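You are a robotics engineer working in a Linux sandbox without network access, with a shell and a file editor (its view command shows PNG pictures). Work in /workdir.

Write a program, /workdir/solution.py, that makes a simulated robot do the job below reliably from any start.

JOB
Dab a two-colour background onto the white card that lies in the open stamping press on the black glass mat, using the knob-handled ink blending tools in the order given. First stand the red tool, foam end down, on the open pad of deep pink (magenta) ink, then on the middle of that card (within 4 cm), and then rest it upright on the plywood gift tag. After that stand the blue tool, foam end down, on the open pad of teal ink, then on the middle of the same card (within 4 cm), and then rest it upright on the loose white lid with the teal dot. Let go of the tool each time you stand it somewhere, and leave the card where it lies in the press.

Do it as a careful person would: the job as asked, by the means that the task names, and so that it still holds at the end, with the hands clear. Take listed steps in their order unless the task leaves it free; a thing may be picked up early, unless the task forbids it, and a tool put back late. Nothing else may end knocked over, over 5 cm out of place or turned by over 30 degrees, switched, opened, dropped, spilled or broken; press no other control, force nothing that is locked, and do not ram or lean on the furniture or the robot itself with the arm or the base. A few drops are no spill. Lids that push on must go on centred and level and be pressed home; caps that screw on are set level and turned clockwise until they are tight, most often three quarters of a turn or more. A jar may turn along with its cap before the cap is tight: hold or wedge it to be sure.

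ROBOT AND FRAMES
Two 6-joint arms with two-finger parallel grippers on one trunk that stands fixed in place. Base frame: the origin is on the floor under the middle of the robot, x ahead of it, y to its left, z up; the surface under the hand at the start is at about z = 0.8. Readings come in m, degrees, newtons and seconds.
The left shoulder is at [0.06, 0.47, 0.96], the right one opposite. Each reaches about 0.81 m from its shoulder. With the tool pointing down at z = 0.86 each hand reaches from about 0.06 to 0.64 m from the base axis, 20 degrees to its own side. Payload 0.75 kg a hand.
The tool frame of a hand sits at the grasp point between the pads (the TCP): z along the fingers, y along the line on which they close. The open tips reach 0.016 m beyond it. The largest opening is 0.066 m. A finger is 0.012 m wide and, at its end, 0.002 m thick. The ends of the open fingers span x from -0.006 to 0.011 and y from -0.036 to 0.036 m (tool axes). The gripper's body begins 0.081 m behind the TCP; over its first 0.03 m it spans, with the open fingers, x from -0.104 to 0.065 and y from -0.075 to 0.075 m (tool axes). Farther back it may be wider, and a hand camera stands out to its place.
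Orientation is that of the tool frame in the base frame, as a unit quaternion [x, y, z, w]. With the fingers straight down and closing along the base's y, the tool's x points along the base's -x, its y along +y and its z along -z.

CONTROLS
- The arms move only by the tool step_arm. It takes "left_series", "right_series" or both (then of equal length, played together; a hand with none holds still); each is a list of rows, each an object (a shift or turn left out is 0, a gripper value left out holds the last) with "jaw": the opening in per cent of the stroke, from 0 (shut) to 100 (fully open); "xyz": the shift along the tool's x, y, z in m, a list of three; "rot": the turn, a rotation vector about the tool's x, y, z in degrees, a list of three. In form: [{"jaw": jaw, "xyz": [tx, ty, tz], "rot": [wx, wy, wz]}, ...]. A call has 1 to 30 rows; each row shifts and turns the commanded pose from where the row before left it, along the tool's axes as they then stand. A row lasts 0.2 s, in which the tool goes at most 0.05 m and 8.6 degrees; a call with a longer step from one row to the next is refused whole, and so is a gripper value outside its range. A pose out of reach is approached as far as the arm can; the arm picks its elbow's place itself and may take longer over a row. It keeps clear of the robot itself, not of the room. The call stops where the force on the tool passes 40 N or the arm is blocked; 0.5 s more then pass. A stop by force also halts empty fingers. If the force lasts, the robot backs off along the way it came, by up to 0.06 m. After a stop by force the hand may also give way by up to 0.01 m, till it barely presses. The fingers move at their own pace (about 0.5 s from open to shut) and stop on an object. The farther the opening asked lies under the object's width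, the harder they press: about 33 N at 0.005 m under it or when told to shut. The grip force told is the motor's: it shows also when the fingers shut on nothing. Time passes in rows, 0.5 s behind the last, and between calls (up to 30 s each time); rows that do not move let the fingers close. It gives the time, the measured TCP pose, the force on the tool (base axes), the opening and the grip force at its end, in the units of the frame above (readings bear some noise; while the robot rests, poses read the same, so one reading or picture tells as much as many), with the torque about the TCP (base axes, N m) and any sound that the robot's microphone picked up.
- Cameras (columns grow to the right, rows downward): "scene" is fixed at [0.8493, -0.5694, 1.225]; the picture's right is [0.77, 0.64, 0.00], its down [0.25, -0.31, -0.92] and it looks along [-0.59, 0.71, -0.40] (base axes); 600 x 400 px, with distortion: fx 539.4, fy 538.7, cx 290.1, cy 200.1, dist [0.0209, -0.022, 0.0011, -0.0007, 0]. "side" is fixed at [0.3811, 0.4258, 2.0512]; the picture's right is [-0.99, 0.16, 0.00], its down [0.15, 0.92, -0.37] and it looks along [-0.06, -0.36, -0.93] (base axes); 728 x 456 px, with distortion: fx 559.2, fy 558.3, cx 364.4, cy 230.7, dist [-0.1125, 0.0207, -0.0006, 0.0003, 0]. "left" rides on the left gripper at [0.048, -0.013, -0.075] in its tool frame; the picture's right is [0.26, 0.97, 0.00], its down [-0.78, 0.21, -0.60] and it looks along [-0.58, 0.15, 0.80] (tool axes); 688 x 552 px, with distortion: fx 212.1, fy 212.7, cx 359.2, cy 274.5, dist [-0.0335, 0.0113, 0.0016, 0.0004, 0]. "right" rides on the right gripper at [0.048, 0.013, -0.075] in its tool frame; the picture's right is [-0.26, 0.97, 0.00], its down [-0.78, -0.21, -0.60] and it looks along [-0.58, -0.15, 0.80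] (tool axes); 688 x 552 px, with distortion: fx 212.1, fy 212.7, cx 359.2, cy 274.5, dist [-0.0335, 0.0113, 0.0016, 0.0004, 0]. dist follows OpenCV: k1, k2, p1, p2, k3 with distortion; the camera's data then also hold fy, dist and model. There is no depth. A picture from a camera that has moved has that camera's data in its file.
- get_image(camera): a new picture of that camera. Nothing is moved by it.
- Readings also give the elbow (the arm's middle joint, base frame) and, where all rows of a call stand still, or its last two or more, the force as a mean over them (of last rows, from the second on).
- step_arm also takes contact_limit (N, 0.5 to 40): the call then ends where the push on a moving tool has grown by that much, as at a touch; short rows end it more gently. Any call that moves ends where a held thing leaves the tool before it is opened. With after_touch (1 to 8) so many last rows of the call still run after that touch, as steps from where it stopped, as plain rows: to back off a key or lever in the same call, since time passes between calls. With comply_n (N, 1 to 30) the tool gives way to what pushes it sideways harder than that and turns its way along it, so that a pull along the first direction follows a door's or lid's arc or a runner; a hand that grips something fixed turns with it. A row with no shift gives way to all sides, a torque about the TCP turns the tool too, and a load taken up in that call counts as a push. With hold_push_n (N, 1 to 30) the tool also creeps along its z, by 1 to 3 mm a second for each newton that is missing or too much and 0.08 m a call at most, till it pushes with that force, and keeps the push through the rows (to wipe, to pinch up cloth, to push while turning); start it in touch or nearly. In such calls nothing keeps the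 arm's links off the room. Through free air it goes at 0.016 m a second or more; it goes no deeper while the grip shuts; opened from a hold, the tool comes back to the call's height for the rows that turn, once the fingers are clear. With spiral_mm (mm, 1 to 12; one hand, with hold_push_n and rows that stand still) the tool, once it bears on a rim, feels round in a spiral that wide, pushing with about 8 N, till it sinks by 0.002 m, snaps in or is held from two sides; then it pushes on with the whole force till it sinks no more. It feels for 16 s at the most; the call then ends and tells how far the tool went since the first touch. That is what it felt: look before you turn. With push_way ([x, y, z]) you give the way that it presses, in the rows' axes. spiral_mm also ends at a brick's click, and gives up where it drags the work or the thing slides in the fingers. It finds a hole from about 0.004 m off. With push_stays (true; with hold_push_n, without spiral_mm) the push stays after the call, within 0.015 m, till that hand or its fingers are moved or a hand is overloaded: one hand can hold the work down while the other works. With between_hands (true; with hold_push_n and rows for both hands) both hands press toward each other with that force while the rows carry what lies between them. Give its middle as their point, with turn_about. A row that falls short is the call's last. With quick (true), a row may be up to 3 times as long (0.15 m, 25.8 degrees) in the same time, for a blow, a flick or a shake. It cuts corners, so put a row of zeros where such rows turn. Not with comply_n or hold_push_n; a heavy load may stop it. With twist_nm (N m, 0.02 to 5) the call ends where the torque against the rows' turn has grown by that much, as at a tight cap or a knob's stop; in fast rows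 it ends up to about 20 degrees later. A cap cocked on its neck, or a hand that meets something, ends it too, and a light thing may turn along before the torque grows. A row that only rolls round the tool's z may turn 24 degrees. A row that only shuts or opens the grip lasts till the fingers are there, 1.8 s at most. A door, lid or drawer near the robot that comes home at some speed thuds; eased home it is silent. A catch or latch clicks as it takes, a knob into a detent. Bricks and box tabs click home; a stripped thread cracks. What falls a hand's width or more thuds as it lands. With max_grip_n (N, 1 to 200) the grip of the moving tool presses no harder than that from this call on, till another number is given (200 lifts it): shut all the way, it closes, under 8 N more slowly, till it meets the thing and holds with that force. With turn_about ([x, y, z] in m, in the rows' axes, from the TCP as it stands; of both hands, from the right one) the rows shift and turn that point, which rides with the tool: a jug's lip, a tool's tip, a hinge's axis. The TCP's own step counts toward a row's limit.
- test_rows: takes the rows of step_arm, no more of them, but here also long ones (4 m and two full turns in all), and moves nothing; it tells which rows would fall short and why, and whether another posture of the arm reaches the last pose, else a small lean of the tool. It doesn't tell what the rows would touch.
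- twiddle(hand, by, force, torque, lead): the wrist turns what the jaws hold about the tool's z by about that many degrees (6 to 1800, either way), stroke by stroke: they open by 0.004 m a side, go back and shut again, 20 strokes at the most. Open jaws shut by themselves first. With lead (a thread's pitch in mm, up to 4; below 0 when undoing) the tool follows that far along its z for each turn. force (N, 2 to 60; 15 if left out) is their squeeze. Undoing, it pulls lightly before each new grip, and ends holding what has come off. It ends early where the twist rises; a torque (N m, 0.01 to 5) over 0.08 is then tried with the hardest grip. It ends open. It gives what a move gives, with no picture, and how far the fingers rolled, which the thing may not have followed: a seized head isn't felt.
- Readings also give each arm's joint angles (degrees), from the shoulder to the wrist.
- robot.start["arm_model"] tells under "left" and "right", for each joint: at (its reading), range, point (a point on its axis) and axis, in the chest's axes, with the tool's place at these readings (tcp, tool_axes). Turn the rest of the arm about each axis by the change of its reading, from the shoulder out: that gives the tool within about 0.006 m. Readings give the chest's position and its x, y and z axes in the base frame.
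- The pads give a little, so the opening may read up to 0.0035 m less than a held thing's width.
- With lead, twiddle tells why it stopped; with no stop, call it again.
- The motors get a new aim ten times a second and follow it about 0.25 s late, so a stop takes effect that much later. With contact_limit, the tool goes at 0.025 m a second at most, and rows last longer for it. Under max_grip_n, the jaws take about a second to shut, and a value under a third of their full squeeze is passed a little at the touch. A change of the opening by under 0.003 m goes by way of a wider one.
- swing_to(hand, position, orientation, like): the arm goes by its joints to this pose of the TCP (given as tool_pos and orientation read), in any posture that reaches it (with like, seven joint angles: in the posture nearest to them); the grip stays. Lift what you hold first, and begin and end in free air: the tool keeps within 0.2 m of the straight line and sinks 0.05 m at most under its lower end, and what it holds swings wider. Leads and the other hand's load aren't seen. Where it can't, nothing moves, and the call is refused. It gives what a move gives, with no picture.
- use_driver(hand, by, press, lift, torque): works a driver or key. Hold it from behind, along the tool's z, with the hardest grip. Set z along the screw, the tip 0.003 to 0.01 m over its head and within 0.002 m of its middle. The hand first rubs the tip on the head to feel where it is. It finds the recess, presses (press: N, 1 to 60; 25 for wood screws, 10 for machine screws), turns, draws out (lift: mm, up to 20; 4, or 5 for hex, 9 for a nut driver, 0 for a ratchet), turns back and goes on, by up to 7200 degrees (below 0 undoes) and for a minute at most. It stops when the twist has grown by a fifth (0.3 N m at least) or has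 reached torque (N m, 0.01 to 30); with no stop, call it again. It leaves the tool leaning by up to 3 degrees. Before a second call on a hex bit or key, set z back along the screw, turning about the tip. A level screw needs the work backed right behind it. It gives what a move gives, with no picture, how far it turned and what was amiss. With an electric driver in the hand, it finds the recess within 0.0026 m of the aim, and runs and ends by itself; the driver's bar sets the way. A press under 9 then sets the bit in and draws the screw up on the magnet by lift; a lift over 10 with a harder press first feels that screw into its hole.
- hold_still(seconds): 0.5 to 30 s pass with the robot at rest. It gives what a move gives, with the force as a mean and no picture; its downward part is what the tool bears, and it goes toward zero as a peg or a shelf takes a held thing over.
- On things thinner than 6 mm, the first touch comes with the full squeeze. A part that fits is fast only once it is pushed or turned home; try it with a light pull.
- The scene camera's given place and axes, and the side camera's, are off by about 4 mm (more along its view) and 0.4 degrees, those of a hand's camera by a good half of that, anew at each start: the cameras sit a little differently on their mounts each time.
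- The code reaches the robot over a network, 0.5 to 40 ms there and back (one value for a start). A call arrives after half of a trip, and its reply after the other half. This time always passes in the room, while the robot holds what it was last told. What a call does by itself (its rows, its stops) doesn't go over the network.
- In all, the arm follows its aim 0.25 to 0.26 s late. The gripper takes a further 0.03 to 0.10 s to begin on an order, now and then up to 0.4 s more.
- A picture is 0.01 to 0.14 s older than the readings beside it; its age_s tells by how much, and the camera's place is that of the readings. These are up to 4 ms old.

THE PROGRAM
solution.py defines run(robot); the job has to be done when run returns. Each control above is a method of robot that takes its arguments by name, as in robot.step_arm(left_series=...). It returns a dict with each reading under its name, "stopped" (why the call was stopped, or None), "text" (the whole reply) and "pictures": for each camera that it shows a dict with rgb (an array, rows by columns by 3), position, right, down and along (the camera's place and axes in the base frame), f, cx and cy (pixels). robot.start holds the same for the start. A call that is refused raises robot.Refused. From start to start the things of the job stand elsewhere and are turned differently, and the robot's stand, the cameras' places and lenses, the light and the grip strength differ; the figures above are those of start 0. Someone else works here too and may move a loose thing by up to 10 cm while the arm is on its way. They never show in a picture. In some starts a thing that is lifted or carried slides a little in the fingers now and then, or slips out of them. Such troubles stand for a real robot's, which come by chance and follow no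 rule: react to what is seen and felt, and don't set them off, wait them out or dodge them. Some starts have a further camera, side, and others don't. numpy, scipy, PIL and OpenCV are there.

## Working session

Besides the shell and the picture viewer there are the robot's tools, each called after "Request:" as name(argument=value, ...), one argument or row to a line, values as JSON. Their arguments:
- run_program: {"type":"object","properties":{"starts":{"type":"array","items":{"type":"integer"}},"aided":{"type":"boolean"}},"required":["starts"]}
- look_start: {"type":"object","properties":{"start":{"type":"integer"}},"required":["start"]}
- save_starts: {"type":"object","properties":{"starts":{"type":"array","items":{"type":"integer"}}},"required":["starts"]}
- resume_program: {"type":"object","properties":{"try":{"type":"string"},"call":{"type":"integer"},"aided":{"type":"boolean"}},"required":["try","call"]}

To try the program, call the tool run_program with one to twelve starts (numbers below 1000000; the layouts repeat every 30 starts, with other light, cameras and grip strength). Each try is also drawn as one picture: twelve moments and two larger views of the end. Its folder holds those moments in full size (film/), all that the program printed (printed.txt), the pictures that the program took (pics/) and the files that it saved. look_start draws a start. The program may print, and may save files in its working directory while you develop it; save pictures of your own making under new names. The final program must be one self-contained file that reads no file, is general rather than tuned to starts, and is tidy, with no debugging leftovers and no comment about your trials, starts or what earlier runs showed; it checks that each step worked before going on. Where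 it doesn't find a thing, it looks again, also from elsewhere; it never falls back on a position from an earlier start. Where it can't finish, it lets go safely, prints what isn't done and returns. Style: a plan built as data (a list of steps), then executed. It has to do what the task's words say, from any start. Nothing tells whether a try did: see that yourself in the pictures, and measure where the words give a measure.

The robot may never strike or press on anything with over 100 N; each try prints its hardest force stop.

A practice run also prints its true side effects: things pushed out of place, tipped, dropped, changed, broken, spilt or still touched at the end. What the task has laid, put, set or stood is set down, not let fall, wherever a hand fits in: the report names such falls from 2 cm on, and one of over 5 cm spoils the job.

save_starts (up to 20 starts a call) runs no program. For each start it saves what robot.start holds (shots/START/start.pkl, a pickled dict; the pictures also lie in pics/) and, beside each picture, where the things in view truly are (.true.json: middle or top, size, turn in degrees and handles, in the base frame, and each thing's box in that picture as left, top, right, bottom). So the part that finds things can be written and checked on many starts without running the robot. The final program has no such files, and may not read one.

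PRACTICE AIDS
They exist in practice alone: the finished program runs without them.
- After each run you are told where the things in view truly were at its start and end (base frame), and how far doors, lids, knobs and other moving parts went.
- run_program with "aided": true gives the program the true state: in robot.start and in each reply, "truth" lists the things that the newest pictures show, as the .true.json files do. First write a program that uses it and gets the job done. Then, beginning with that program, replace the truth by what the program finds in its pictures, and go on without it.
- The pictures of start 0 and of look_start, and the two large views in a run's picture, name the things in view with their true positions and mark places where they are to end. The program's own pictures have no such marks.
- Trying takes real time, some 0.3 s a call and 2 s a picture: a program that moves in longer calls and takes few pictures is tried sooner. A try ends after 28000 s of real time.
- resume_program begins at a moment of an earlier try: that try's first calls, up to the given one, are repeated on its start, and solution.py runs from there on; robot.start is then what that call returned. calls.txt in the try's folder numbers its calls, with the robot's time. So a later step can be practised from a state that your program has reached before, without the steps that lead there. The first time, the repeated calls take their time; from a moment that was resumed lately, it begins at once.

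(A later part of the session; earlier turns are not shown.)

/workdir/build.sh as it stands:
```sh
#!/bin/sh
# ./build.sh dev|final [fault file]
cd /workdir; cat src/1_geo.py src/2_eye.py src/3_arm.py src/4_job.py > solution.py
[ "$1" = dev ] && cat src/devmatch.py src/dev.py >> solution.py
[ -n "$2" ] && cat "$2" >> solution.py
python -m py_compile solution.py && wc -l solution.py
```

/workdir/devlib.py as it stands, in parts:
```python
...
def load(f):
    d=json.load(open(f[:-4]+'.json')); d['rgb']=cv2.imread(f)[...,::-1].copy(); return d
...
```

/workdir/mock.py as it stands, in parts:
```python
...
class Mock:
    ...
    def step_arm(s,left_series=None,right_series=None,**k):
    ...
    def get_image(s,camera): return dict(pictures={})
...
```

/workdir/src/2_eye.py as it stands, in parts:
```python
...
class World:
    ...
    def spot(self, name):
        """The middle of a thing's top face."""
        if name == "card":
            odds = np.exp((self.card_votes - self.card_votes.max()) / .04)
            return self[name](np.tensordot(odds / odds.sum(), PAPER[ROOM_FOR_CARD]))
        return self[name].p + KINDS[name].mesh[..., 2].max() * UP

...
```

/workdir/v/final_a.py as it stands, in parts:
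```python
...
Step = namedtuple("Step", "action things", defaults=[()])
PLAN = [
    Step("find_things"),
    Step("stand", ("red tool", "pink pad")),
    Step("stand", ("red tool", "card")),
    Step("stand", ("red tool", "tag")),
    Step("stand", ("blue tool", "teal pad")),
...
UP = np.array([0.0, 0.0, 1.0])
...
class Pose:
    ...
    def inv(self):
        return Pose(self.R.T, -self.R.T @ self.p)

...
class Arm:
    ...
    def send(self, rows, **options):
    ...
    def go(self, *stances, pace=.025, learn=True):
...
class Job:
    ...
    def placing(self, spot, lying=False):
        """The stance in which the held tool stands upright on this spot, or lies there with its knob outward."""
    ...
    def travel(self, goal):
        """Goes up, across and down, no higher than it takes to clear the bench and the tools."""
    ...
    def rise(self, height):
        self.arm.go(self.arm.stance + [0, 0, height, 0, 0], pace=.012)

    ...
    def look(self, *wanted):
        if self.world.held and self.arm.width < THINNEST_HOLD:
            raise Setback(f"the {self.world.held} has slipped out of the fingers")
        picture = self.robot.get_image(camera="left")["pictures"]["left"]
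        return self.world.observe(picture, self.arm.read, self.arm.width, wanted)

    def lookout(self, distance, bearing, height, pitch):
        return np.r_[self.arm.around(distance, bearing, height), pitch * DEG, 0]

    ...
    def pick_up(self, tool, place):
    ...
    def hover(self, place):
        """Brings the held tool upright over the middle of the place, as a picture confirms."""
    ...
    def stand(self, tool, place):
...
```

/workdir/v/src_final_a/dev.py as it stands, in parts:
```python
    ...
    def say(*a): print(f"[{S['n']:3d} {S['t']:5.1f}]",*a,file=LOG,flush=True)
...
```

View /workdir/v/a.png

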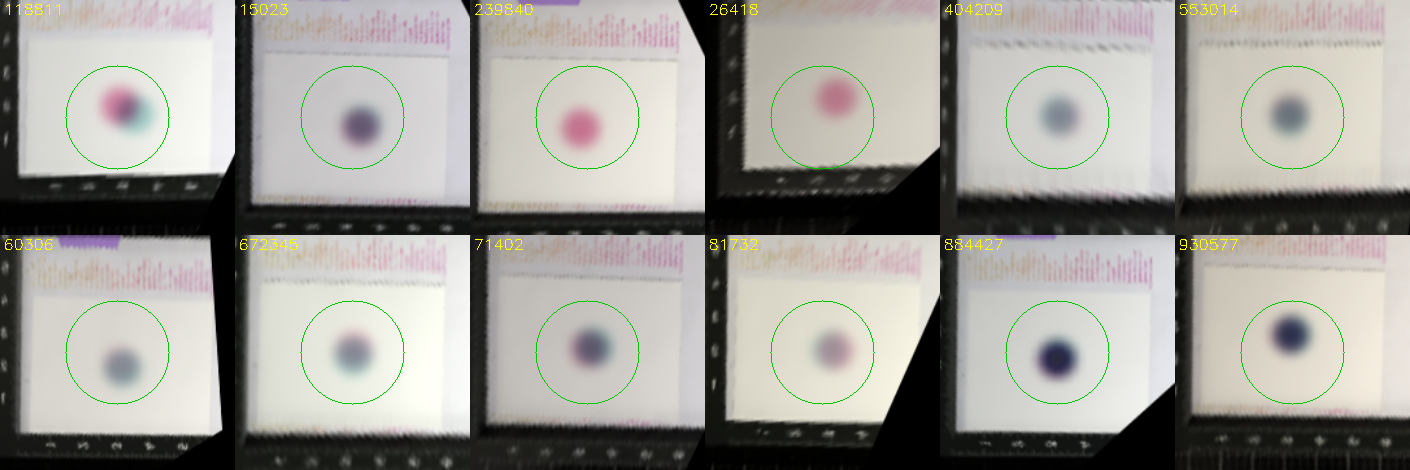

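```bash
cd /workdir; cat > sheet2.py <<'E'
import cv2,numpy as np,glob,sys
d=sys.argv[1]; idx=eval(sys.argv[2]); fs=sorted(glob.glob(d+'/pics/*left.png')); ims=[]
for i in idx:
    f=fs[i]; im=cv2.imread(f)[60:300,250:490].copy(); cv2.putText(im,f'{i}:'+f[-12:-9],(5,20),0,.6,(0,255,255),2); ims.append(im)
ims+=[ims[0]*0]*(-len(ims)%6)
cv2.imwrite(sys.argv[3] if len(sys.argv)>3 else 'v/a.png',np.vstack([np.hstack(ims[i:i+6]) for i in range(0,len(ims),6)]))
print(len(fs))
E
python sheet2.py runs/028_start239840 "range(33,51)"
```

```text
57
```

View /workdir/v/a.png

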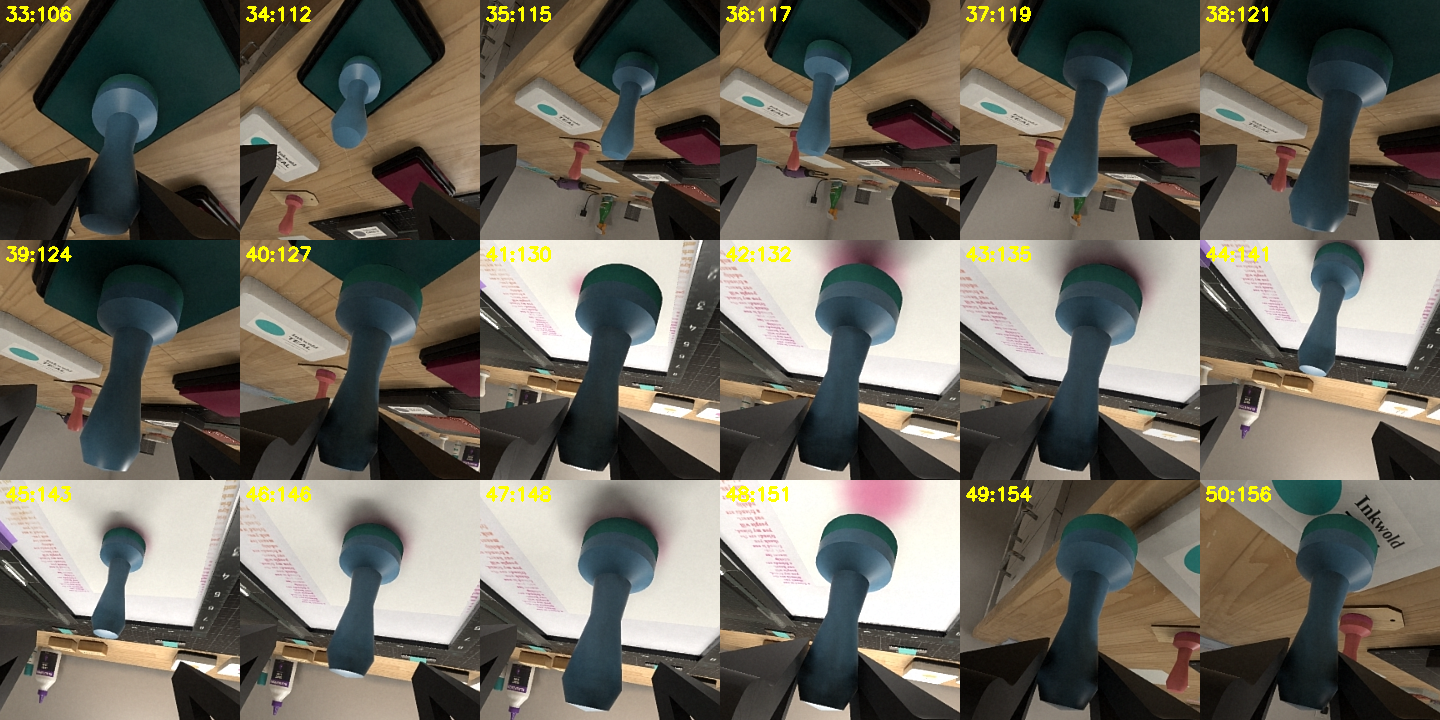

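```bash
cd /workdir && cat > inks.py <<'E'
# ink amounts (from last scene frame) vs logged pressing
import sys,glob,json,cv2,re,numpy as np
np.set_printoptions(precision=2,suppress=True,linewidth=200)
def card(n):
    for f in glob.glob(f'shots/{n%30}/pics/*.true.json'):
        for t in json.load(open(f))['things']:
            if t['name']=='card panel': return np.array(t['centre'])
def inks(d):
    n=int(d.split('start')[1]); c=card(n); J=json.load(open(d+'/pics/000_scene.json')); im=cv2.imread(sorted(glob.glob(d+'/film/*.png'))[-1]); off=(im.shape[1]-600)//2
    g=np.arange(-90,91)/1000; X,Y=np.meshgrid(g,g); P=np.dstack([X+c[0],Y+c[1],0*X+.8105]).reshape(-1,3)
    L=(P-J['position'])@np.array([J['right'],J['down'],J['along']]).T
    uv=cv2.projectPoints(L,np.zeros(3),np.zeros(3),np.array([[J['f'],0,J['cx']+off],[0,J['fy'],J['cy']],[0,0,1]]),np.array(J['dist'],float))[0].reshape(181,181,2).astype(np.float32)
    T=cv2.remap(im,uv,None,cv2.INTER_LINEAR)[...,::-1].astype(float)+1; ok=(np.hypot(X,Y)<.034)
    A=np.log(np.percentile(T[ok],90,axis=0))-np.log(T[ok]); M=np.array([[.22,1,.6],[1,.4,.4]]).T
    return np.percentile(np.linalg.lstsq(M,A.T,rcond=None)[0],96,axis=1)
if __name__=='__main__':
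  for d in sorted(sum([glob.glob(f'runs/{a}*') for a in sys.argv[1:]],[])):
    out=[]
    try: L=open(d+'/trace.txt').read().split('\n')
    except Exception: L=[]
    for i,l in enumerate(L):
        if '== let_go' in l:
            j=i-2; G=[]
            while ' go ' in L[j]: G.insert(0,L[j]); j-=1
            z=[float(re.search(r'err \[(.*?)\]',g).group(1).split()[2]) for g in G]
            out.append('/'.join('%.1f'%x for x in z))
    print(d[5:].ljust(17),inks(d),' pink pad',*out[0:1],'card',*out[1:2],' | teal pad',*out[3:4],'card',*out[4:5])
E
python inks.py 018 020 022 025 028
```

```text
018_start1187     [0.16 0.25]  pink pad -1.0/2.8/6.3 card -4.8/3.5  | teal pad -1.7/3.9 card -1.1/6.3
018_start136      [0.13 0.22]  pink pad -1.9/2.6/6.7 card -5.2/4.0  | teal pad -0.7/2.6/6.0 card -1.6/3.6
018_start259      [0.17 0.14]  pink pad -0.9/2.4/5.9 card 0.7/6.5  | teal pad -0.9/4.3 card 1.9/1.6/5.0
018_start345678   [0.18 0.19]  pink pad -1.8/4.1 card -2.3/2.7/5.8  | teal pad 0.5/2.9/6.3 card 2.7/2.5/6.3
018_start41       [0.16 0.24]  pink pad -1.1/4.0 card -1.0/3.1  | teal pad -0.6/2.7/6.5 card -1.1/6.7
018_start4444     [0.2  0.17]  pink pad -0.3/4.0 card -0.8/3.5  | teal pad -0.6/4.6 card -1.2/5.9
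018_start512      [0.18 0.08]  pink pad -0.9/2.8/6.8 card -1.8/3.1  | teal pad 0.1/3.3 card -4.3/4.1
018_start73       [0.14 0.47]  pink pad -0.6/2.8/6.5 card -4.5/1.9/5.7  | teal pad 0.1/2.7/6.6 card -3.1/2.1/5.5
018_start777001   [0.21 0.06]  pink pad -0.8/3.4 card 0.1/2.4/6.2  | teal pad -0.5/2.9/6.9 card 0.2/2.4/6.1
018_start90210    [0.33 0.36]  pink pad 0.0/3.7 card 1.1/2.5/6.2  | teal pad 0.5/2.7/6.8 card 2.1/5.5
020_start128      [0.3  0.26]  pink pad 1.3/3.9 card 0.5/2.3/6.2  | teal pad 0.6/4.2 card -1.1/5.6
020_start161      [0.31 0.2 ]  pink pad -0.6/3.5 card -0.7/2.9/6.6  | teal pad 0.7/2.4/6.3 card -0.6/7.3
020_start194      [0.5  0.32]  pink pad 0.3/4.0 card -3.0/2.0/5.5  | teal pad 0.4/2.4/6.4 card 0.6/2.6/6.1
020_start227      [0.13 0.37]  pink pad -0.9/3.3 card -2.6/3.4  | teal pad -0.9/4.3 card -1.2/5.6
020_start2600     [0.33 0.68]  pink pad 1.2/3.6 card -1.7/2.8/6.2  | teal pad -0.7/2.9/6.6 card 1.8/3.0/6.3
020_start2933     [0.35 0.19]  pink pad -0.2/2.7/6.5 card 1.7/3.0/7.0  | teal pad -0.0/4.4 card 1.4/5.7
020_start31266    [1.14 0.19]  pink pad -0.1/2.8/6.6 card 3.4/2.7/6.3  | teal pad card
020_start47599    [0.5  0.25]  pink pad -1.8/2.0/5.8 card -0.6/2.9/6.3  | teal pad -0.6/4.3 card -2.9/5.3
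020_start583932   [0.38 0.28]  pink pad -0.2/3.9 card -0.8/5.1  | teal pad -1.1/2.8/6.7 card 1.3/6.1
020_start62       [0.25 0.19]  pink pad -1.1/2.5/6.3 card -0.9/5.2  | teal pad 0.1/3.4 card -1.6/5.5
020_start920265   [0.18 0.17]  pink pad -0.4/3.5 card -4.1/3.8  | teal pad 0.5/3.6 card -2.4/5.2
020_start95       [0.18 0.13]  pink pad -0.3/3.6 card -2.4/4.2  | teal pad -0.3/3.6 card -1.0/3.8
022_start136      [0.55 0.3 ]  pink pad -2.7/2.7/6.2 card -0.8/5.3  | teal pad 0.4/3.0 card -1.3/5.4
022_start2933     [0.52 0.28]  pink pad -2.5/2.6/6.3 card 9.3/2.9/6.9  | teal pad 0.6/5.0 card 1.0/4.4
022_start31266    [0.15 0.3 ]  pink pad -0.3/3.5 card 0.4/3.0  | teal pad 0.3/3.5 card 1.2/5.5
025_start10       [0.66 0.44]  pink pad -0.4/2.5/6.3 card -1.2/2.5/6.1  | teal pad -0.4/2.9/6.6 card -2.9/1.7/6.1
025_start3        [0.69 0.67]  pink pad -1.0/3.3 card 1.1/2.9/6.9  | teal pad 0.1/3.0/7.0 card 1.1/5.9
025_start4        [0.7  0.35]  pink pad 1.0/3.8 card -0.9/2.3/5.6  | teal pad -1.5/3.4 card -1.5/3.5
025_start9        [0.71 0.53]  pink pad -0.3/3.0/6.8 card -0.9/2.9/6.4  | teal pad -0.9/2.9/6.8 card 3.5/5.7
028_start118811   [0.59 0.37]  pink pad card  | teal pad card
028_start15023    [0.54 0.51]  pink pad card  | teal pad card
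028_start239840   [0.59 0.07]  pink pad card  | teal pad card
028_start26418    [0.46 0.06]  pink pad card  | teal pad card
028_start404209   [0.25 0.41]  pink pad card  | teal pad card
028_start553014   [0.33 0.56]  pink pad card  | teal pad card
028_start60306    [0.26 0.41]  pink pad card  | teal pad card
028_start672345   [0.34 0.45]  pink pad card  | teal pad card
028_start71402    [0.49 0.58]  pink pad card  | teal pad card
028_start81732    [0.32 0.26]  pink pad card  | teal pad card
028_start884427   [1.03 1.37]  pink pad card  | teal pad card
028_start930577   [0.75 1.14]  pink pad card  | teal pad card
```

```bash
cd /workdir && cat > src/fault_ink.py <<'E'
def inject(robot,say,S):
    def press(J,spot,depth,dwell):
        A=J.arm; J.travel(J.placing(spot+.014*UP)); J.look(); A.go(J.placing(spot+.005*UP),pace=.005); f0=S['r']['left_contact_force']
        g=J.placing(spot-depth*.001*UP); A.go(g,pace=.004,learn=False)
        if dwell: A.send([{}]*int(dwell*5))
        say('PRESS',depth,dwell,'stall %.1f'%((A.stance[2]-g[2])*1000),'F',f0,S['r']['left_contact_force']); J.look(); J.rise(.025)
    def exp(J):
        spots=[(x,y) for y in (.035,0,-.035) for x in (-.051,-.017,.017,.051)]; k=0; base=None
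        for tool,pad,rest,cases in (('red tool','pink pad','tag',[(12,2,2,2),(12,2,4,2),(12,2,7,2),(12,2,10,2),(12,2,15,2),(12,2,15,0)]),('blue tool','teal pad','lid',[(None,0,12,2),(1,1,12,2),(3,1,12,2),(6,1,12,2),(12,1,12,2),(None,0,12,2)])):
            J.pick_up(tool,'card')
            for pd,pw,cd,cw in cases:
                if pd is not None: J.hover(pad); press(J,J.world.spot(pad),pd,pw)
                J.hover('card')
                if base is None: base=J.world['card'].inv()(J.world.spot('card'))
                say('SPOT',k); press(J,J.world['card'](base)+[*spots[k],0],cd,cw); k+=1
            J.stand(tool,rest)
        J.travel(J.lookout(.56,-24,.98,20)); J.look()
    Job.exp=exp; PLAN[1:-1]=[Step('exp')]; globals()['ATTEMPTS']=1
E
./build.sh dev src/fault_ink.py
```

```text
1080 solution.py
```

Request:
run_program(
  starts=[9],
  aided=true,
)

```text
start 9: the program ran to its end; ended at 329 s after 215 calls; force stops 1, the hardest at 40 N; side effects: none; picture: runs/029_start9/film.png
truly, at the start (base frame, m): ink blending tool middle [0.446, 0.145, 0.835], turned -80.0 degrees; pink ink pad middle [0.416, 0.045, 0.809], turned -170.0 degrees; card panel middle [0.667, 0.184, 0.81], its own corners [[0.596, 0.236, 0.81], [0.598, 0.127, 0.81], [0.739, 0.131, 0.81], [0.737, 0.24, 0.81]], 100% lying open; plywood gift tag middle [0.41, -0.06, 0.801], turned -90.0 degrees; ink blending tool middle [0.265, 0.186, 0.835], turned -122.0 degrees; teal ink pad middle [0.289, 0.04, 0.809], turned -9.0 degrees; teal ink pad lid middle [0.3, -0.08, 0.806], turned -90.0 degrees; grey ink pad lid middle [0.529, -0.072, 0.82], turned 2.0 degrees; lilac ink pad middle [0.659, 0.346, 0.814], turned -105.0 degrees; grey ink pad middle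 [0.529, -0.072, 0.814], turned 2.0 degrees; masking tape strip middle [0.642, 0.076, 0.813], turned -90.0 degrees; stamping press middle [0.698, 0.16, 0.812], turned -90.0 degrees; scrap paper sheet middle [0.698, 0.162, 0.809], its own corners [[0.589, 0.244, 0.809], [0.59, 0.079, 0.809], [0.807, 0.08, 0.809], [0.806, 0.245, 0.809]], 100% lying open; glass craft mat middle [0.708, 0.106, 0.802], turned -90.0 degrees
truly, at the end (base frame, m): ink blending tool middle [0.411, -0.061, 0.838], turned -94.0 degrees; pink ink pad middle [0.411, 0.046, 0.809], turned -172.0 degrees; card panel middle [0.667, 0.184, 0.81], its own corners [[0.596, 0.237, 0.81], [0.598, 0.128, 0.81], [0.739, 0.131, 0.81], [0.737, 0.24, 0.81]], 100% lying open; plywood gift tag middle [0.41, -0.06, 0.801], turned -90.0 degrees; ink blending tool middle [0.381, 0.424, 0.835], turned -72.0 degrees; teal ink pad middle [0.289, 0.04, 0.809], turned -9.0 degrees; teal ink pad lid middle [0.3, -0.08, 0.806], turned -90.0 degrees; cleaning cloth middle [0.405, -0.674, 0.803], its own corners [[0.296, -0.577, 0.803], [0.305, -0.772, 0.803], [0.501, -0.764, 0.806], [0.493, -0.57, 0.803]], 100% lying open; grey ink pad lid middle [0.529, -0.072, 0.82], turned 2.0 degrees; grey ink pad middle [0.529, -0.072, 0.814], turned 2.0 degrees; masking tape strip middle [0.642, 0.076, 0.813], turned -90.0 degrees; scrap paper sheet middle [0.698, 0.162, 0.809], its own corners [[0.589, 0.245, 0.809], [0.59, 0.079, 0.809], [0.807, 0.08, 0.809], [0.806, 0.246, 0.809]], 100% lying open; stamping press middle [0.698, 0.16, 0.812], turned -90.0 degrees; lilac ink pad middle [0.659, 0.346, 0.814], turned -105.0 degrees; glass craft mat middle [0.708, 0.106, 0.802], turned -90.0 degrees
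truly, parts that move: stamping press lid turns from 0 (shut) to 181 (open) degrees: 181 at the start, 181 to 181 on the way, 181 at the end; embosser crank turns from 0 (shut) to 360 (open) degrees: 0 at the start, 0 to 0 on the way, 0 at the end; embossing folder leaf turns from 0 (shut) to 112 (open) degrees: -0 at the start, -0 to -0 on the way, -0 at the end; embosser platform slides from 0 (shut) to 252 (open) mm: 0 at the start, 0 to 0 on the way, 0 at the end
Stopped: stopped in row 3 (left hand): the force on the tool passed its limit at 40 N (the readings are from after the stop); the commanded pose is now the measured one. Not done:
- exp
```

```bash
cd /workdir && grep -h "PRESS\|SPOT\|STOP" runs/029_start9/trace.txt | cut -c1-170; grep -B6 -A3 STOPPED runs/029_start9/trace.txt | cut -c1-200; python dabs.py 029; python - <<'E'
import cv2
im=cv2.imread('/workdir/v/a.png')[:,:235]; cv2.imwrite('/workdir/v/a.png',cv2.resize(im,None,fx=2.5,fy=2.5))
E
```

```text
[ 26  39.5] PRESS 12 2 stall 10.1 F [1.4, -4.1, 6.5] [0.2, -2.2, 13.7]
[ 32  47.6] SPOT 0
[ 37  56.3] PRESS 2 2 stall 4.5 F [-15.3, 6.7, 3.6] [-9.7, 4.4, 4.6]
[ 48  73.0] PRESS 12 2 stall 11.9 F [0.5, -1.3, 6.8] [-1.0, 2.9, 11.8]
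[ 54  81.0] SPOT 1
[ 59  89.3] PRESS 4 2 stall 2.9 F [4.4, -1.5, 5.7] [-4.2, 3.5, 7.7]
[ 70 106.5] PRESS 12 2 stall 11.8 F [3.4, -3.1, 5.7] [3.0, -3.0, 12.6]
[ 76 114.4] SPOT 2
[ 81 122.6] PRESS 7 2 stall 5.5 F [2.0, -0.9, 6.0] [-0.9, 0.1, 8.3]
[ 92 139.8] PRESS 12 2 stall 11.5 F [-9.8, 10.5, 3.3] [2.5, -3.1, 12.5]
[ 98 147.9] SPOT 3
[103 157.2] PRESS 10 2 stall 9.6 F [-24.4, 10.6, 2.2] [-12.3, 4.1, 9.2]
[114 174.9] PRESS 12 2 stall 12.1 F [0.7, 1.1, 6.0] [1.8, -2.5, 11.5]
[120 183.1] SPOT 4
[125 191.9] PRESS 15 2 stall 14.3 F [2.0, -0.2, 5.5] [3.8, -3.3, 11.5]
[136 208.3] PRESS 12 2 stall 11.9 F [1.8, -0.7, 5.9] [-1.2, 1.6, 12.7]
[142 216.2] SPOT 5
[146 222.3] PRESS 15 0 stall 13.2 F [4.1, -2.8, 4.6] [-6.3, 2.1, 11.0]
[174 261.0] SPOT 6
[179 269.8] PRESS 12 2 stall 10.5 F [2.0, -1.8, 5.4] [-2.3, -0.1, 8.6]
[190 286.7] PRESS 1 1 stall 0.6 F [0.3, 3.3, 5.6] [0.6, -1.3, 6.3]
[196 295.4] SPOT 7
[201 304.0] PRESS 12 2 stall 11.5 F [-31.3, 14.7, -0.9] [-22.4, 8.6, 5.8]
[204 306.9] STOPPED stopped in row 3 (left hand): the force on the tool passed its limit at 40 N (the readings are from after the stop); the commanded pose is now the mea
[199 299.6] go [0.722, 0.181, 0.871] [34.7 -0.8] err [-16.7   9.1  -1.6] [-0.3 -0.1] e 22 F [-31.3, 14.7, -0.9] w 0.0196
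[200 301.4] go [0.722, 0.181, 0.854] [34.7 -0.8] err [-12.1   1.2  11.2] [ 1.5 -0.4] e 21 F [-27.9, 11.0, 6.2] w 0.0196
[201 304.0] PRESS 12 2 stall 11.5 F [-31.3, 14.7, -0.9] [-22.4, 8.6, 5.8]
[202 304.0] look [-1.2  0.7  3.4] [ 7.4 -3.2  1.5] card*0.90/0.2 HELD 0.95 knob [ 3.1 -2.3 -3.6] axis 35 tilt [-1.5  0.5] footz 0.8088 TRUE z 0.8105 tilt 2  CARD [-32.2  23. ]
[203 305.8] go [0.71, 0.182, 0.89] [36.4 -1.1] err [-6.6  4.3 -0.5] [-0.8  0.1] e 23 F [33.5, -15.0, -2.4] w 0.0196
[203 305.8] == hover teal pad
[204 306.9] STOPPED stopped in row 3 (left hand): the force on the tool passed its limit at 40 N (the readings are from after the stop); the commanded pose is now the measured one
[204 306.9] !! Setback in hover stopped in row 3 (left hand): the force on the tool passed its limit at 40 N (the readings are from after the stop); the commanded pose is now the measured one
[204 306.9] == park
[206 313.7] go [0.373, 0.42, 0.896] [35.2 -1.4] err [ 3.5 -0.3 -0.1] [0.  0.1] e 136 F [1.3, 0.3, 9.1] w 0.0194
9 ink centroid off 18 mm area 2221
```

View /workdir/v/a.png

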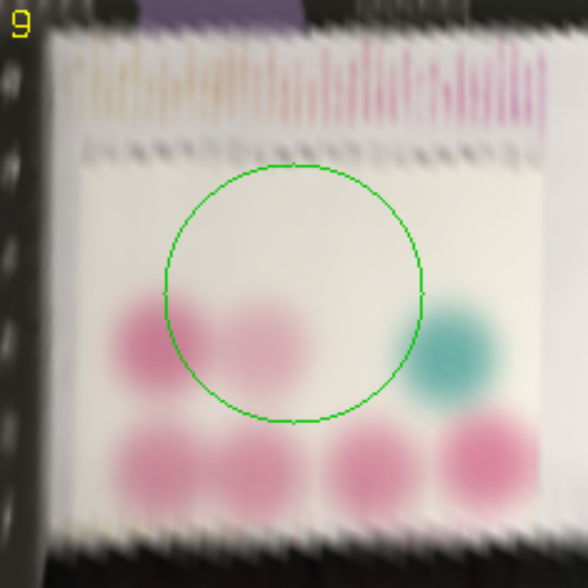

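```bash
cd /workdir; ./build.sh dev
```

```text
1062 solution.py
```

Request:
run_program(
  starts=[239840,26418],
  aided=true,
)

```text
start 239840: the program ran to its end; ended at 199 s after 146 calls; force stops 0; side effects: none; picture: runs/030_start239840/film.png
truly, at the start (base frame, m): ink blending tool middle [0.511, 0.181, 0.835], turned -17.0 degrees; pink ink pad middle [0.483, 0.06, 0.809], turned 100.0 degrees; card panel middle [0.717, 0.184, 0.81], its own corners [[0.646, 0.237, 0.81], [0.648, 0.128, 0.81], [0.789, 0.131, 0.81], [0.787, 0.24, 0.81]], 100% lying open; plywood gift tag middle [0.454, -0.155, 0.801], turned -113.0 degrees; ink blending tool middle [0.358, 0.227, 0.835], turned -51.0 degrees; teal ink pad middle [0.321, 0.078, 0.809], turned 13.0 degrees; teal ink pad lid middle [0.35, -0.08, 0.806], turned -90.0 degrees; grey ink pad lid middle [0.579, -0.072, 0.82], turned 2.0 degrees; grey ink pad middle [0.579, -0.072, 0.814], turned 2.0 degrees; lilac ink pad middle [0.709, 0.346, 0.814], turned -105.0 degrees; masking tape strip middle [0.692, 0.076, 0.813], turned -90.0 degrees; background stamp middle [0.72, -0.063, 0.817], turned -89.0 degrees; stamping press middle [0.748, 0.16, 0.812], turned -90.0 degrees; scrap paper sheet middle [0.748, 0.162, 0.809], its own corners [[0.639, 0.244, 0.809], [0.64, 0.079, 0.809], [0.857, 0.08, 0.809], [0.856, 0.246, 0.809]], 100% lying open; stamping press lid middle [0.749, -0.046, 0.812], turned to 181.0 degrees (shut 0.0, open 181.0); glass craft mat middle [0.758, 0.106, 0.802], turned -90.0 degrees
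truly, at the end (base frame, m): ink blending tool middle [0.454, -0.158, 0.838], turned -36.0 degrees; pink ink pad middle [0.483, 0.06, 0.809], turned 100.0 degrees; card panel middle [0.717, 0.183, 0.81], its own corners [[0.645, 0.236, 0.81], [0.648, 0.127, 0.81], [0.788, 0.13, 0.81], [0.786, 0.239, 0.81]], 100% lying open; plywood gift tag middle [0.454, -0.155, 0.801], turned -113.0 degrees; ink blending tool middle [0.349, -0.083, 0.848], turned -63.0 degrees; teal ink pad middle [0.321, 0.078, 0.809], turned 13.0 degrees; teal ink pad lid middle [0.35, -0.08, 0.806], turned -90.0 degrees; grey ink pad lid middle [0.579, -0.072, 0.82], turned 2.0 degrees; cleaning cloth middle [0.455, -0.674, 0.803], its own corners [[0.346, -0.577, 0.803], [0.355, -0.772, 0.803], [0.552, -0.764, 0.806], [0.543, -0.57, 0.803]], 100% lying open; grey ink pad middle [0.579, -0.072, 0.814], turned 2.0 degrees; masking tape strip middle [0.692, 0.076, 0.813], turned -90.0 degrees
truly, parts that move: stamping press lid turns from 0 (shut) to 181 (open) degrees: 181 at the start, 181 to 181 on the way, 181 at the end

start 26418: the program ran to its end; ended at 194 s after 144 calls; force stops 0; side effects: none; picture: runs/030_start26418/film.png
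truly, at the start (base frame, m): ink blending tool middle [0.475, 0.16, 0.835], turned -88.0 degrees; pink ink pad middle [0.481, -0.041, 0.809], turned 3.0 degrees; card panel middle [0.717, 0.184, 0.81], its own corners [[0.646, 0.236, 0.81], [0.648, 0.127, 0.81], [0.789, 0.131, 0.81], [0.787, 0.24, 0.81]], 100% lying open; plywood gift tag middle [0.404, -0.202, 0.801], turned 63.0 degrees; ink blending tool middle [0.359, 0.217, 0.835], turned -83.0 degrees; teal ink pad middle [0.356, 0.111, 0.809], turned 175.0 degrees; teal ink pad lid middle [0.35, -0.08, 0.806], turned -90.0 degrees; grey ink pad lid middle [0.579, -0.072, 0.82], turned 2.0 degrees; grey ink pad middle [0.579, -0.072, 0.814], turned 2.0 degrees; background stamp middle [0.72, -0.064, 0.817], turned -89.0 degrees; spare card panel middle [0.67, -0.35, 0.8], its own corners [[0.603, -0.293, 0.8], [0.597, -0.4, 0.8], [0.737, -0.408, 0.8], [0.743, -0.3, 0.8]], 100% lying open; stamping press lid middle [0.749, -0.046, 0.812], turned to 181.0 degrees (shut 0.0, open 181.0); foam pad middle [0.749, -0.055, 0.807], its own corners [[0.636, 0.023, 0.807], [0.644, -0.143, 0.806], [0.862, -0.133, 0.807], [0.854, 0.033, 0.807]], 100% lying open; masking tape strip middle [0.692, 0.076, 0.813], turned -90.0 degrees
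truly, at the end (base frame, m): ink blending tool middle [0.405, -0.202, 0.838], turned -104.0 degrees; pink ink pad middle [0.481, -0.041, 0.809], turned 3.0 degrees; card panel middle [0.718, 0.184, 0.81], its own corners [[0.646, 0.237, 0.81], [0.648, 0.128, 0.81], [0.789, 0.131, 0.81], [0.787, 0.24, 0.81]], 100% lying open; plywood gift tag middle [0.404, -0.202, 0.801], turned 63.0 degrees; ink blending tool middle [0.35, -0.08, 0.848], turned -105.0 degrees; teal ink pad middle [0.356, 0.111, 0.809], turned 175.0 degrees; teal ink pad lid middle [0.35, -0.08, 0.806], turned -90.0 degrees; cleaning cloth middle [0.455, -0.674, 0.803], its own corners [[0.346, -0.577, 0.803], [0.355, -0.772, 0.803], [0.551, -0.764, 0.806], [0.543, -0.57, 0.803]], 100% lying open; grey ink pad lid middle [0.579, -0.072, 0.82], turned 2.0 degrees; grey ink pad middle [0.579, -0.072, 0.814], turned 2.0 degrees; masking tape strip middle [0.692, 0.076, 0.813], turned -90.0 degrees
truly, parts that move: stamping press lid turns from 0 (shut) to 181 (open) degrees: 181 at the start, 181 to 181 on the way, 181 at the end; tools drawer slides from 0 (shut) to 340 (open) mm: 0 at the start, 0 to 0 on the way, 0 at the end
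```

```bash
cd /workdir && python inks.py 030; for r in 239840 26418; do echo $r; awk '/== stand blue tool teal/{p=1} /== stand blue tool lid/{p=0} p' runs/030_start$r/trace.txt | grep -B6 -A3 "== let_go" | cut -c1-200 | sed 's/look \[.*HELD/look HELD/'; done; python - <<'E'
import cv2,numpy as np,glob
rows=[]
for d in ('028_start239840','028_start26418'):
    fs=sorted(glob.glob(f'/workdir/runs/{d}/film/*.png')); print(fs[-5:])
    rows.append(np.hstack([cv2.resize(cv2.imread(f),None,fx=.7,fy=.7) for f in fs[-4:-1]]))
cv2.imwrite('/workdir/v/a.png',np.vstack(rows))
E
```

```text
030_start239840   [0.34 1.27]  pink pad -0.3/4.2 card -0.3/2.6/6.3  | teal pad -0.5/2.8/6.6 card 3.2/3.0/6.5
030_start26418    [0.62 0.43]  pink pad -0.8/4.7 card 0.2/2.2/5.7  | teal pad 0.7/2.9/6.5 card -3.8/2.4/6.1
239840
[ 82 111.2] go [0.328, 0.09, 0.886] [26.4 -4.2] err [0.1 0.3 0.4] [0.2 0.1] e 100 F [2.0, -2.4, 6.4] w 0.0201
[ 83 111.2] look HELD 0.92 knob [ 3.1 -2.4 -3.3] axis 31 tilt [-0.2 -0.9] footz 0.8327 TRUE z 0.8335 tilt 1  CA
[ 84 113.0] go [0.328, 0.089, 0.877] [27.2 -5.4] err [-0.3  0.  -0.5] [-0.1  0.1] e 101 F [1.0, -1.8, 6.5] w 0.0201
[ 85 114.7] go [0.328, 0.089, 0.868] [27.2 -5.4] err [ 0.3 -1.3  2.8] [0.2 0.2] e 101 F [-0.6, 0.9, 8.6] w 0.0201
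[ 86 116.2] go [0.328, 0.089, 0.864] [27.2 -5.4] err [ 1.1 -2.7  6.6] [0.9 0.3] e 101 F [0.1, -1.4, 12.2] w 0.0198
[ 87 116.2] look HELD 1.00 knob [ 3.6 -2.2 -4.1] axis 31 tilt [0.1 0. ] footz 0.8178 TRUE z 0.8175 tilt 0  CARD
[ 87 116.2] == let_go
[ 89 118.3] jaws (0, 0, 0) 0.0208 4.1 jump [ 0.5 -0.4  0.1] F [2.8, -8.7, -0.7]
[ 90 120.3] jaws (42, 60, 100) 0.0657 0.1 jump [0.3 0.2 0.1] F [-1.8, 2.1, -1.4]
[ 90 120.3] release () 0.0657 0.1 jump [ 0.8 -0.7  0.3] F [-1.8, 2.1, -1.4]
--
[106 143.9] go [0.72, 0.191, 0.875] [54.6 -1.2] err [-1.1 -0.9 -0. ] [-0.3 -0.3] e 48 F [-4.7, 3.6, 4.4] w 0.0205
[107 143.9] look HELD 1.00 knob [ 3.2 -2.1 -2.1] axis 58 tilt [ 0.1 -0.6] footz 0.8236 TRUE z 0.8255 tilt 0  CARD [-31.  20.]
[108 145.7] go [0.722, 0.192, 0.866] [54.6 -2.1] err [ 1.5 -0.7  3.2] [ 0.5 -0.1] e 47 F [-14.3, 6.8, 3.9] w 0.0205
[109 147.6] go [0.722, 0.192, 0.857] [54.6 -2.1] err [1.5 0.5 3. ] [ 0.2 -0.2] e 47 F [-4.2, 2.4, 5.7] w 0.0205
[110 149.2] go [0.722, 0.192, 0.853] [54.6 -2.1] err [ 2.3 -0.   6.5] [ 0.6 -0.2] e 47 F [4.1, -1.3, 7.0] w 0.0205
[111 149.2] look HELD 0.98 knob [ 3.6 -2.3 -2.2] axis 58 tilt [-0.7  0.6] footz 0.8078 TRUE z 0.8095 tilt 1  CARD [-30.6  20. ]
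[111 149.2] == let_go
[113 151.8] jaws (0, 0, 0) 0.0215 3.8 jump [-0.4 -0.8  0.7] F [4.9, -3.4, -0.8]
[114 153.7] jaws (42, 60, 100) 0.066 0.1 jump [0.5 0.4 0.2] F [5.9, -2.0, 1.5]
[114 153.7] release () 0.066 0.1 jump [ 0.1 -0.6  0.6] F [5.9, -2.0, 1.5]
26418
[ 82 110.2] go [0.361, 0.104, 0.887] [29.4 -3.5] err [-0.6  0.2 -0.7] [-0.2  0.2] e 100 F [-0.7, 1.8, 4.6] w 0.0191
[ 83 110.2] look HELD 0.97 knob [ 5.6 -0.2 -4.1] axis 31 tilt [ 0.3 -0.4] footz 0.8310 TRUE z 0.8325 tilt 0  CARD [-30.6  21.
[ 84 112.0] go [0.361, 0.105, 0.878] [29.6 -3.6] err [ 1.  -0.4  0.7] [0.1 0.1] e 101 F [1.4, -1.8, 6.2] w 0.0191
[ 85 113.8] go [0.361, 0.105, 0.869] [29.6 -3.6] err [ 1.  -0.4  2.9] [0.5 0.1] e 102 F [1.7, -2.6, 8.0] w 0.0191
[ 86 115.3] go [0.361, 0.105, 0.865] [29.6 -3.6] err [ 1.9 -1.4  6.5] [ 1.2 -0.1] e 102 F [-2.2, 2.5, 6.8] w 0.0189
[ 87 115.3] look HELD 1.00 knob [ 5.8 -0.5 -5.4] axis 33 tilt [ 0.3 -0.8] footz 0.8181 TRUE z 0.8175 tilt 1  CARD [-30.4  21.
[ 87 115.3] == let_go
[ 89 117.4] jaws (0, 0, 0) 0.0197 3.1 jump [0.7 0.1 0.4] F [4.5, -3.5, -2.6]
[ 90 118.7] jaws (42, 60, 100) 0.0657 0.1 jump [-0.5 -0.4  0.1] F [1.2, -0.4, -3.2]
[ 90 118.7] release () 0.0657 0.1 jump [ 0.1 -0.2  0.2] F [1.2, -0.4, -3.2]
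--
[104 140.0] go [0.725, 0.181, 0.881] [57.1 -6.6] err [-1.4  1.9  0.8] [-0.2 -0.1] e 47 F [4.2, -2.1, 5.5] w 0.0196
[105 140.0] look HELD 1.00 knob [ 5.1  0.1 -2.8] axis 58 tilt [-0.2  0.5] footz 0.8235 TRUE z 0.8255 tilt 1  CARD [-32.  21.]
[106 141.7] go [0.722, 0.179, 0.873] [56.5 -6.4] err [-1.  -0.3 -3.8] [-0.5 -0.3] e 46 F [-21.0, 10.1, 2.7] w 0.0196
[107 143.2] go [0.722, 0.179, 0.864] [56.5 -6.4] err [ 0.5 -1.7  2.4] [0.3 0.2] e 46 F [4.6, -1.9, 5.0] w 0.0196
[108 144.8] go [0.722, 0.179, 0.86] [56.5 -6.4] err [ 0.9 -2.2  6.1] [ 0.7 -0.3] e 46 F [-1.0, -0.6, 6.4] w 0.0196
[109 144.8] look HELD 1.00 knob [ 5.1  0.2 -3. ] axis 58 tilt [-0.3  0.6] footz 0.8079 TRUE z 0.8095 tilt 1  CARD [-32.  21.]
[109 144.8] == let_go
[111 146.9] jaws (0, 0, 0) 0.0204 3.6 jump [0.2 0.1 0.5] F [-10.9, 6.8, -1.9]
[112 148.7] jaws (42, 60, 100) 0.066 0.0 jump [-0.7 -2.4  0.6] F [-1.8, 0.9, -1.8]
[112 148.7] release () 0.066 0.0 jump [ 0.4 -2.2  2.7] F [-1.8, 0.9, -1.8]
['/workdir/runs/028_start239840/film/07_115s.png', '/workdir/runs/028_start239840/film/08_130s.png', '/workdir/runs/028_start239840/film/09_156s.png', '/workdir/runs/028_start239840/film/10_176s.png', '/workdir/runs/028_start239840/film/11_202s.png']
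['/workdir/runs/028_start26418/film/07_109s.png', '/workdir/runs/028_start26418/film/08_131s.png', '/workdir/runs/028_start26418/film/09_146s.png', '/workdir/runs/028_start26418/film/10_175s.png', '/workdir/runs/028_start26418/film/11_193s.png']
```

```bash
cd /workdir && for r in 239840 26418; do d=runs/028_start$r; paste <(grep get_image $d/calls.txt | cut -d' ' -f1,2) <(ls $d/pics | grep left.png | tail -n +2) | sed -n '31,34p;40,45p' | tr '\n' ';'; echo; done; sed -n '104,118p' runs/028_start239840/calls.txt | tr '\n' ';'; echo;  sed -n '102,114p' runs/028_start26418/calls.txt | tr '\n' ';'
cat > solution.py <<'E'
import numpy as np
from scipy.spatial.transform import Rotation
def run(robot):
    def say(tag,r):
        t=robot.get_image(camera='left').get('truth') or []
        print(tag,r['left_tool_pos'],r['left_contact_force'],[(x['centre'],x.get('tilt')) for x in t if 'blend' in x['name'] and x['centre'][0]>.6])
    r=robot.step_arm(left_series=[{}]*3); say('at',r)
    down=Rotation.from_quat(r['left_orientation']).inv().apply([0,0,-1])
    r=robot.step_arm(left_series=[{'xyz':(down*.002).tolist()}]*4+[{}]*10); say('pressed',r)
    r=robot.step_arm(left_series=[{'xyz':(-down*.008).tolist()}]*14); say('up',r)
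E
```

```text
82 112.9	099_left.png;84 115.2	102_left.png;88 120.5	106_left.png;93 126.3	112_left.png;106 142.6	127_left.png;108 147.1	130_left.png;110 150.1	132_left.png;113 153.5	135_left.png;118 160.3	141_left.png;120 162.2	143_left.png;
81 108.9	098_left.png;83 111.3	100_left.png;85 113.2	102_left.png;88 116.7	106_left.png;104 138.5	125_left.png;106 141.2	127_left.png;109 144.4	130_left.png;114 150.3	136_left.png;116 152.1	138_left.png;118 154.4	141_left.png;
104 140.8 s step_arm;105 142.6 s step_arm;106 142.6 s get_image;107 147.0 s step_arm;108 147.1 s get_image;109 150.0 s step_arm;110 150.1 s get_image;111 151.8 s step_arm;112 153.5 s step_arm;113 153.5 s get_image;114 154.5 s step_arm;115 155.6 s step_arm;116 158.0 s step_arm;117 160.3 s step_arm;118 160.3 s get_image;
102 134.4 s get_image;103 138.5 s step_arm;104 138.5 s get_image;105 141.2 s step_arm;106 141.2 s get_image;107 142.9 s step_arm;108 144.4 s step_arm;109 144.4 s get_image;110 145.3 s step_arm;111 146.5 s step_arm;112 148.0 s step_arm;113 150.3 s step_arm;114 150.3 s get_image;
```

Request:
resume_program(
  try="028_start239840",
  call=112,
  aided=true,
)

```text
start 239840: the program ran to its end; ended at 161 s after 6 calls; force stops 0; side effects: dauber is still touched; picture: runs/031_start239840/film.png
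truly, at the start (base frame, m): ink blending tool middle [0.511, 0.181, 0.835], turned -17.0 degrees; pink ink pad middle [0.483, 0.06, 0.809], turned 100.0 degrees; card panel middle [0.717, 0.184, 0.81], its own corners [[0.646, 0.237, 0.81], [0.648, 0.128, 0.81], [0.789, 0.131, 0.81], [0.787, 0.24, 0.81]], 100% lying open; plywood gift tag middle [0.454, -0.155, 0.801], turned -113.0 degrees; ink blending tool middle [0.358, 0.227, 0.835], turned -51.0 degrees; teal ink pad middle [0.321, 0.078, 0.809], turned 13.0 degrees; teal ink pad lid middle [0.35, -0.08, 0.806], turned -90.0 degrees; grey ink pad lid middle [0.579, -0.072, 0.82], turned 2.0 degrees; grey ink pad middle [0.579, -0.072, 0.814], turned 2.0 degrees; lilac ink pad middle [0.709, 0.346, 0.814], turned -105.0 degrees; masking tape strip middle [0.692, 0.076, 0.813], turned -90.0 degrees; background stamp middle [0.72, -0.063, 0.817], turned -89.0 degrees; stamping press middle [0.748, 0.16, 0.812], turned -90.0 degrees; scrap paper sheet middle [0.748, 0.162, 0.809], its own corners [[0.639, 0.244, 0.809], [0.64, 0.079, 0.809], [0.857, 0.08, 0.809], [0.856, 0.246, 0.809]], 100% lying open; stamping press lid middle [0.749, -0.046, 0.812], turned to 181.0 degrees (shut 0.0, open 181.0); glass craft mat middle [0.758, 0.106, 0.802], turned -90.0 degrees
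truly, at the end (base frame, m): ink blending tool middle [0.453, -0.156, 0.838], turned -31.0 degrees; pink ink pad middle [0.483, 0.06, 0.809], turned 100.0 degrees; card panel middle [0.718, 0.184, 0.81], its own corners [[0.646, 0.237, 0.81], [0.648, 0.128, 0.81], [0.789, 0.132, 0.81], [0.787, 0.241, 0.81]], 100% lying open; plywood gift tag middle [0.454, -0.155, 0.801], turned -113.0 degrees; ink blending tool middle [0.713, 0.181, 0.913], turned -26.0 degrees; teal ink pad middle [0.321, 0.078, 0.809], turned 13.0 degrees; teal ink pad lid middle [0.35, -0.08, 0.806], turned -90.0 degrees; scrap paper sheet middle [0.748, 0.163, 0.809], its own corners [[0.639, 0.245, 0.809], [0.64, 0.079, 0.809], [0.857, 0.081, 0.809], [0.856, 0.246, 0.809]], 100% lying open; stamping press middle [0.748, 0.16, 0.812], turned -90.0 degrees; glass craft mat middle [0.758, 0.107, 0.802], turned -90.0 degrees; masking tape strip middle [0.692, 0.076, 0.813], turned -90.0 degrees; lilac ink pad middle [0.709, 0.346, 0.814], turned -105.0 degrees; lilac ink pad lid middle [0.828, 0.355, 0.811], turned -91.0 degrees; stamping press lid middle [0.749, -0.046, 0.812], turned to 181.0 degrees (shut 0.0, open 181.0); bar magnet middle [0.947, 0.22, 0.807], turned -86.0 degrees; foam pad middle [0.749, -0.055, 0.807], its own corners [[0.636, 0.023, 0.807], [0.644, -0.143, 0.806], [0.862, -0.132, 0.807], [0.854, 0.033, 0.807]], 100% lying open
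truly, parts that move: stamping press lid turns from 0 (shut) to 181 (open) degrees: 181 at the start, 181 to 181 on the way, 181 at the end
at [0.7241, 0.1892, 0.8602] [1.3, -0.3, 5.1] [([0.717, 0.18, 0.846], 1)]
pressed [0.7233, 0.1865, 0.859] [-7.5, 1.8, 6.7] [([0.716, 0.177, 0.845], 1)]
up [0.7207, 0.1882, 0.9264] [0.3, -1.9, -7.8] [([0.713, 0.181, 0.913], 2)]
```

Request:
resume_program(
  try="028_start26418",
  call=108,
  aided=true,
)

```text
start 26418: the program ran to its end; ended at 152 s after 6 calls; force stops 0; side effects: dauber is still touched; picture: runs/032_start26418/film.png
truly, at the start (base frame, m): ink blending tool middle [0.475, 0.16, 0.835], turned -88.0 degrees; pink ink pad middle [0.481, -0.041, 0.809], turned 3.0 degrees; card panel middle [0.717, 0.184, 0.81], its own corners [[0.646, 0.236, 0.81], [0.648, 0.127, 0.81], [0.789, 0.131, 0.81], [0.787, 0.24, 0.81]], 100% lying open; plywood gift tag middle [0.404, -0.202, 0.801], turned 63.0 degrees; ink blending tool middle [0.359, 0.217, 0.835], turned -83.0 degrees; teal ink pad middle [0.356, 0.111, 0.809], turned 175.0 degrees; teal ink pad lid middle [0.35, -0.08, 0.806], turned -90.0 degrees; grey ink pad lid middle [0.579, -0.072, 0.82], turned 2.0 degrees; grey ink pad middle [0.579, -0.072, 0.814], turned 2.0 degrees; background stamp middle [0.72, -0.064, 0.817], turned -89.0 degrees; spare card panel middle [0.67, -0.35, 0.8], its own corners [[0.603, -0.293, 0.8], [0.597, -0.4, 0.8], [0.737, -0.408, 0.8], [0.743, -0.3, 0.8]], 100% lying open; stamping press lid middle [0.749, -0.046, 0.812], turned to 181.0 degrees (shut 0.0, open 181.0); foam pad middle [0.749, -0.055, 0.807], its own corners [[0.636, 0.023, 0.807], [0.644, -0.143, 0.806], [0.862, -0.133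, 0.807], [0.854, 0.033, 0.807]], 100% lying open; masking tape strip middle [0.692, 0.076, 0.813], turned -90.0 degrees
truly, at the end (base frame, m): ink blending tool middle [0.405, -0.205, 0.838], turned -115.0 degrees; pink ink pad middle [0.481, -0.041, 0.809], turned 3.0 degrees; card panel middle [0.717, 0.183, 0.81], its own corners [[0.645, 0.236, 0.81], [0.648, 0.127, 0.81], [0.789, 0.13, 0.81], [0.786, 0.239, 0.81]], 100% lying open; plywood gift tag middle [0.404, -0.202, 0.801], turned 63.0 degrees; ink blending tool middle [0.714, 0.184, 0.911], turned -69.0 degrees; teal ink pad middle [0.356, 0.111, 0.809], turned 175.0 degrees; teal ink pad lid middle [0.35, -0.08, 0.806], turned -90.0 degrees; scrap paper sheet middle [0.748, 0.161, 0.809], its own corners [[0.638, 0.244, 0.809], [0.639, 0.078, 0.809], [0.857, 0.079, 0.809], [0.856, 0.245, 0.809]], 100% lying open; stamping press middle [0.748, 0.16, 0.812], turned -90.0 degrees; glass craft mat middle [0.758, 0.106, 0.802], turned -90.0 degrees; masking tape strip middle [0.692, 0.076, 0.813], turned -90.0 degrees; lilac ink pad middle [0.709, 0.346, 0.814], turned -105.0 degrees; lilac ink pad lid middle [0.828, 0.355, 0.811], turned -91.0 degrees; bar magnet middle [0.947, 0.22, 0.807], turned -86.0 degrees; stamping press lid middle [0.749, -0.046, 0.812], turned to 181.0 degrees (shut 0.0, open 181.0); foam pad middle [0.749, -0.055, 0.807], its own corners [[0.636, 0.023, 0.807], [0.644, -0.143, 0.806], [0.862, -0.133, 0.807], [0.854, 0.033, 0.807]], 100% lying open
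truly, parts that move: stamping press lid turns from 0 (shut) to 181 (open) degrees: 181 at the start, 181 to 181 on the way, 181 at the end; tools drawer slides from 0 (shut) to 340 (open) mm: 0 at the start, 0 to 0 on the way, 0 at the end
at [0.7236, 0.1771, 0.8651] [0.2, 0.3, 5.0] [([0.717, 0.182, 0.846], 1)]
pressed [0.7248, 0.1769, 0.8638] [-11.1, 4.1, 7.3] [([0.718, 0.182, 0.845], 0)]
up [0.7216, 0.1784, 0.9301] [-0.7, -0.4, -9.1] [([0.714, 0.184, 0.911], 3)]
```

```bash
cd /workdir && python inks.py 031 032 2>&1 | tail -3; python - <<'E'
import cv2,numpy as np,glob
ims=[cv2.imread(sorted(glob.glob(f'/workdir/runs/{d}/pics/*left.png'))[-1])[:300,200:520] for d in ('031_start239840','032_start26418')]
cv2.imwrite('/workdir/v/a.png',np.hstack(ims))
E
```

```text
    n=int(d.split('start')[1]); c=card(n); J=json.load(open(d+'/pics/000_scene.json')); im=cv2.imread(sorted(glob.glob(d+'/film/*.png'))[-1]); off=(im.shape[1]-600)//2
                                                       ~~~~^^^^^^^^^^^^^^^^^^^^^^^^^^
FileNotFoundError: [Errno 2] No such file or directory: 'runs/031_start239840/pics/000_scene.json'
```

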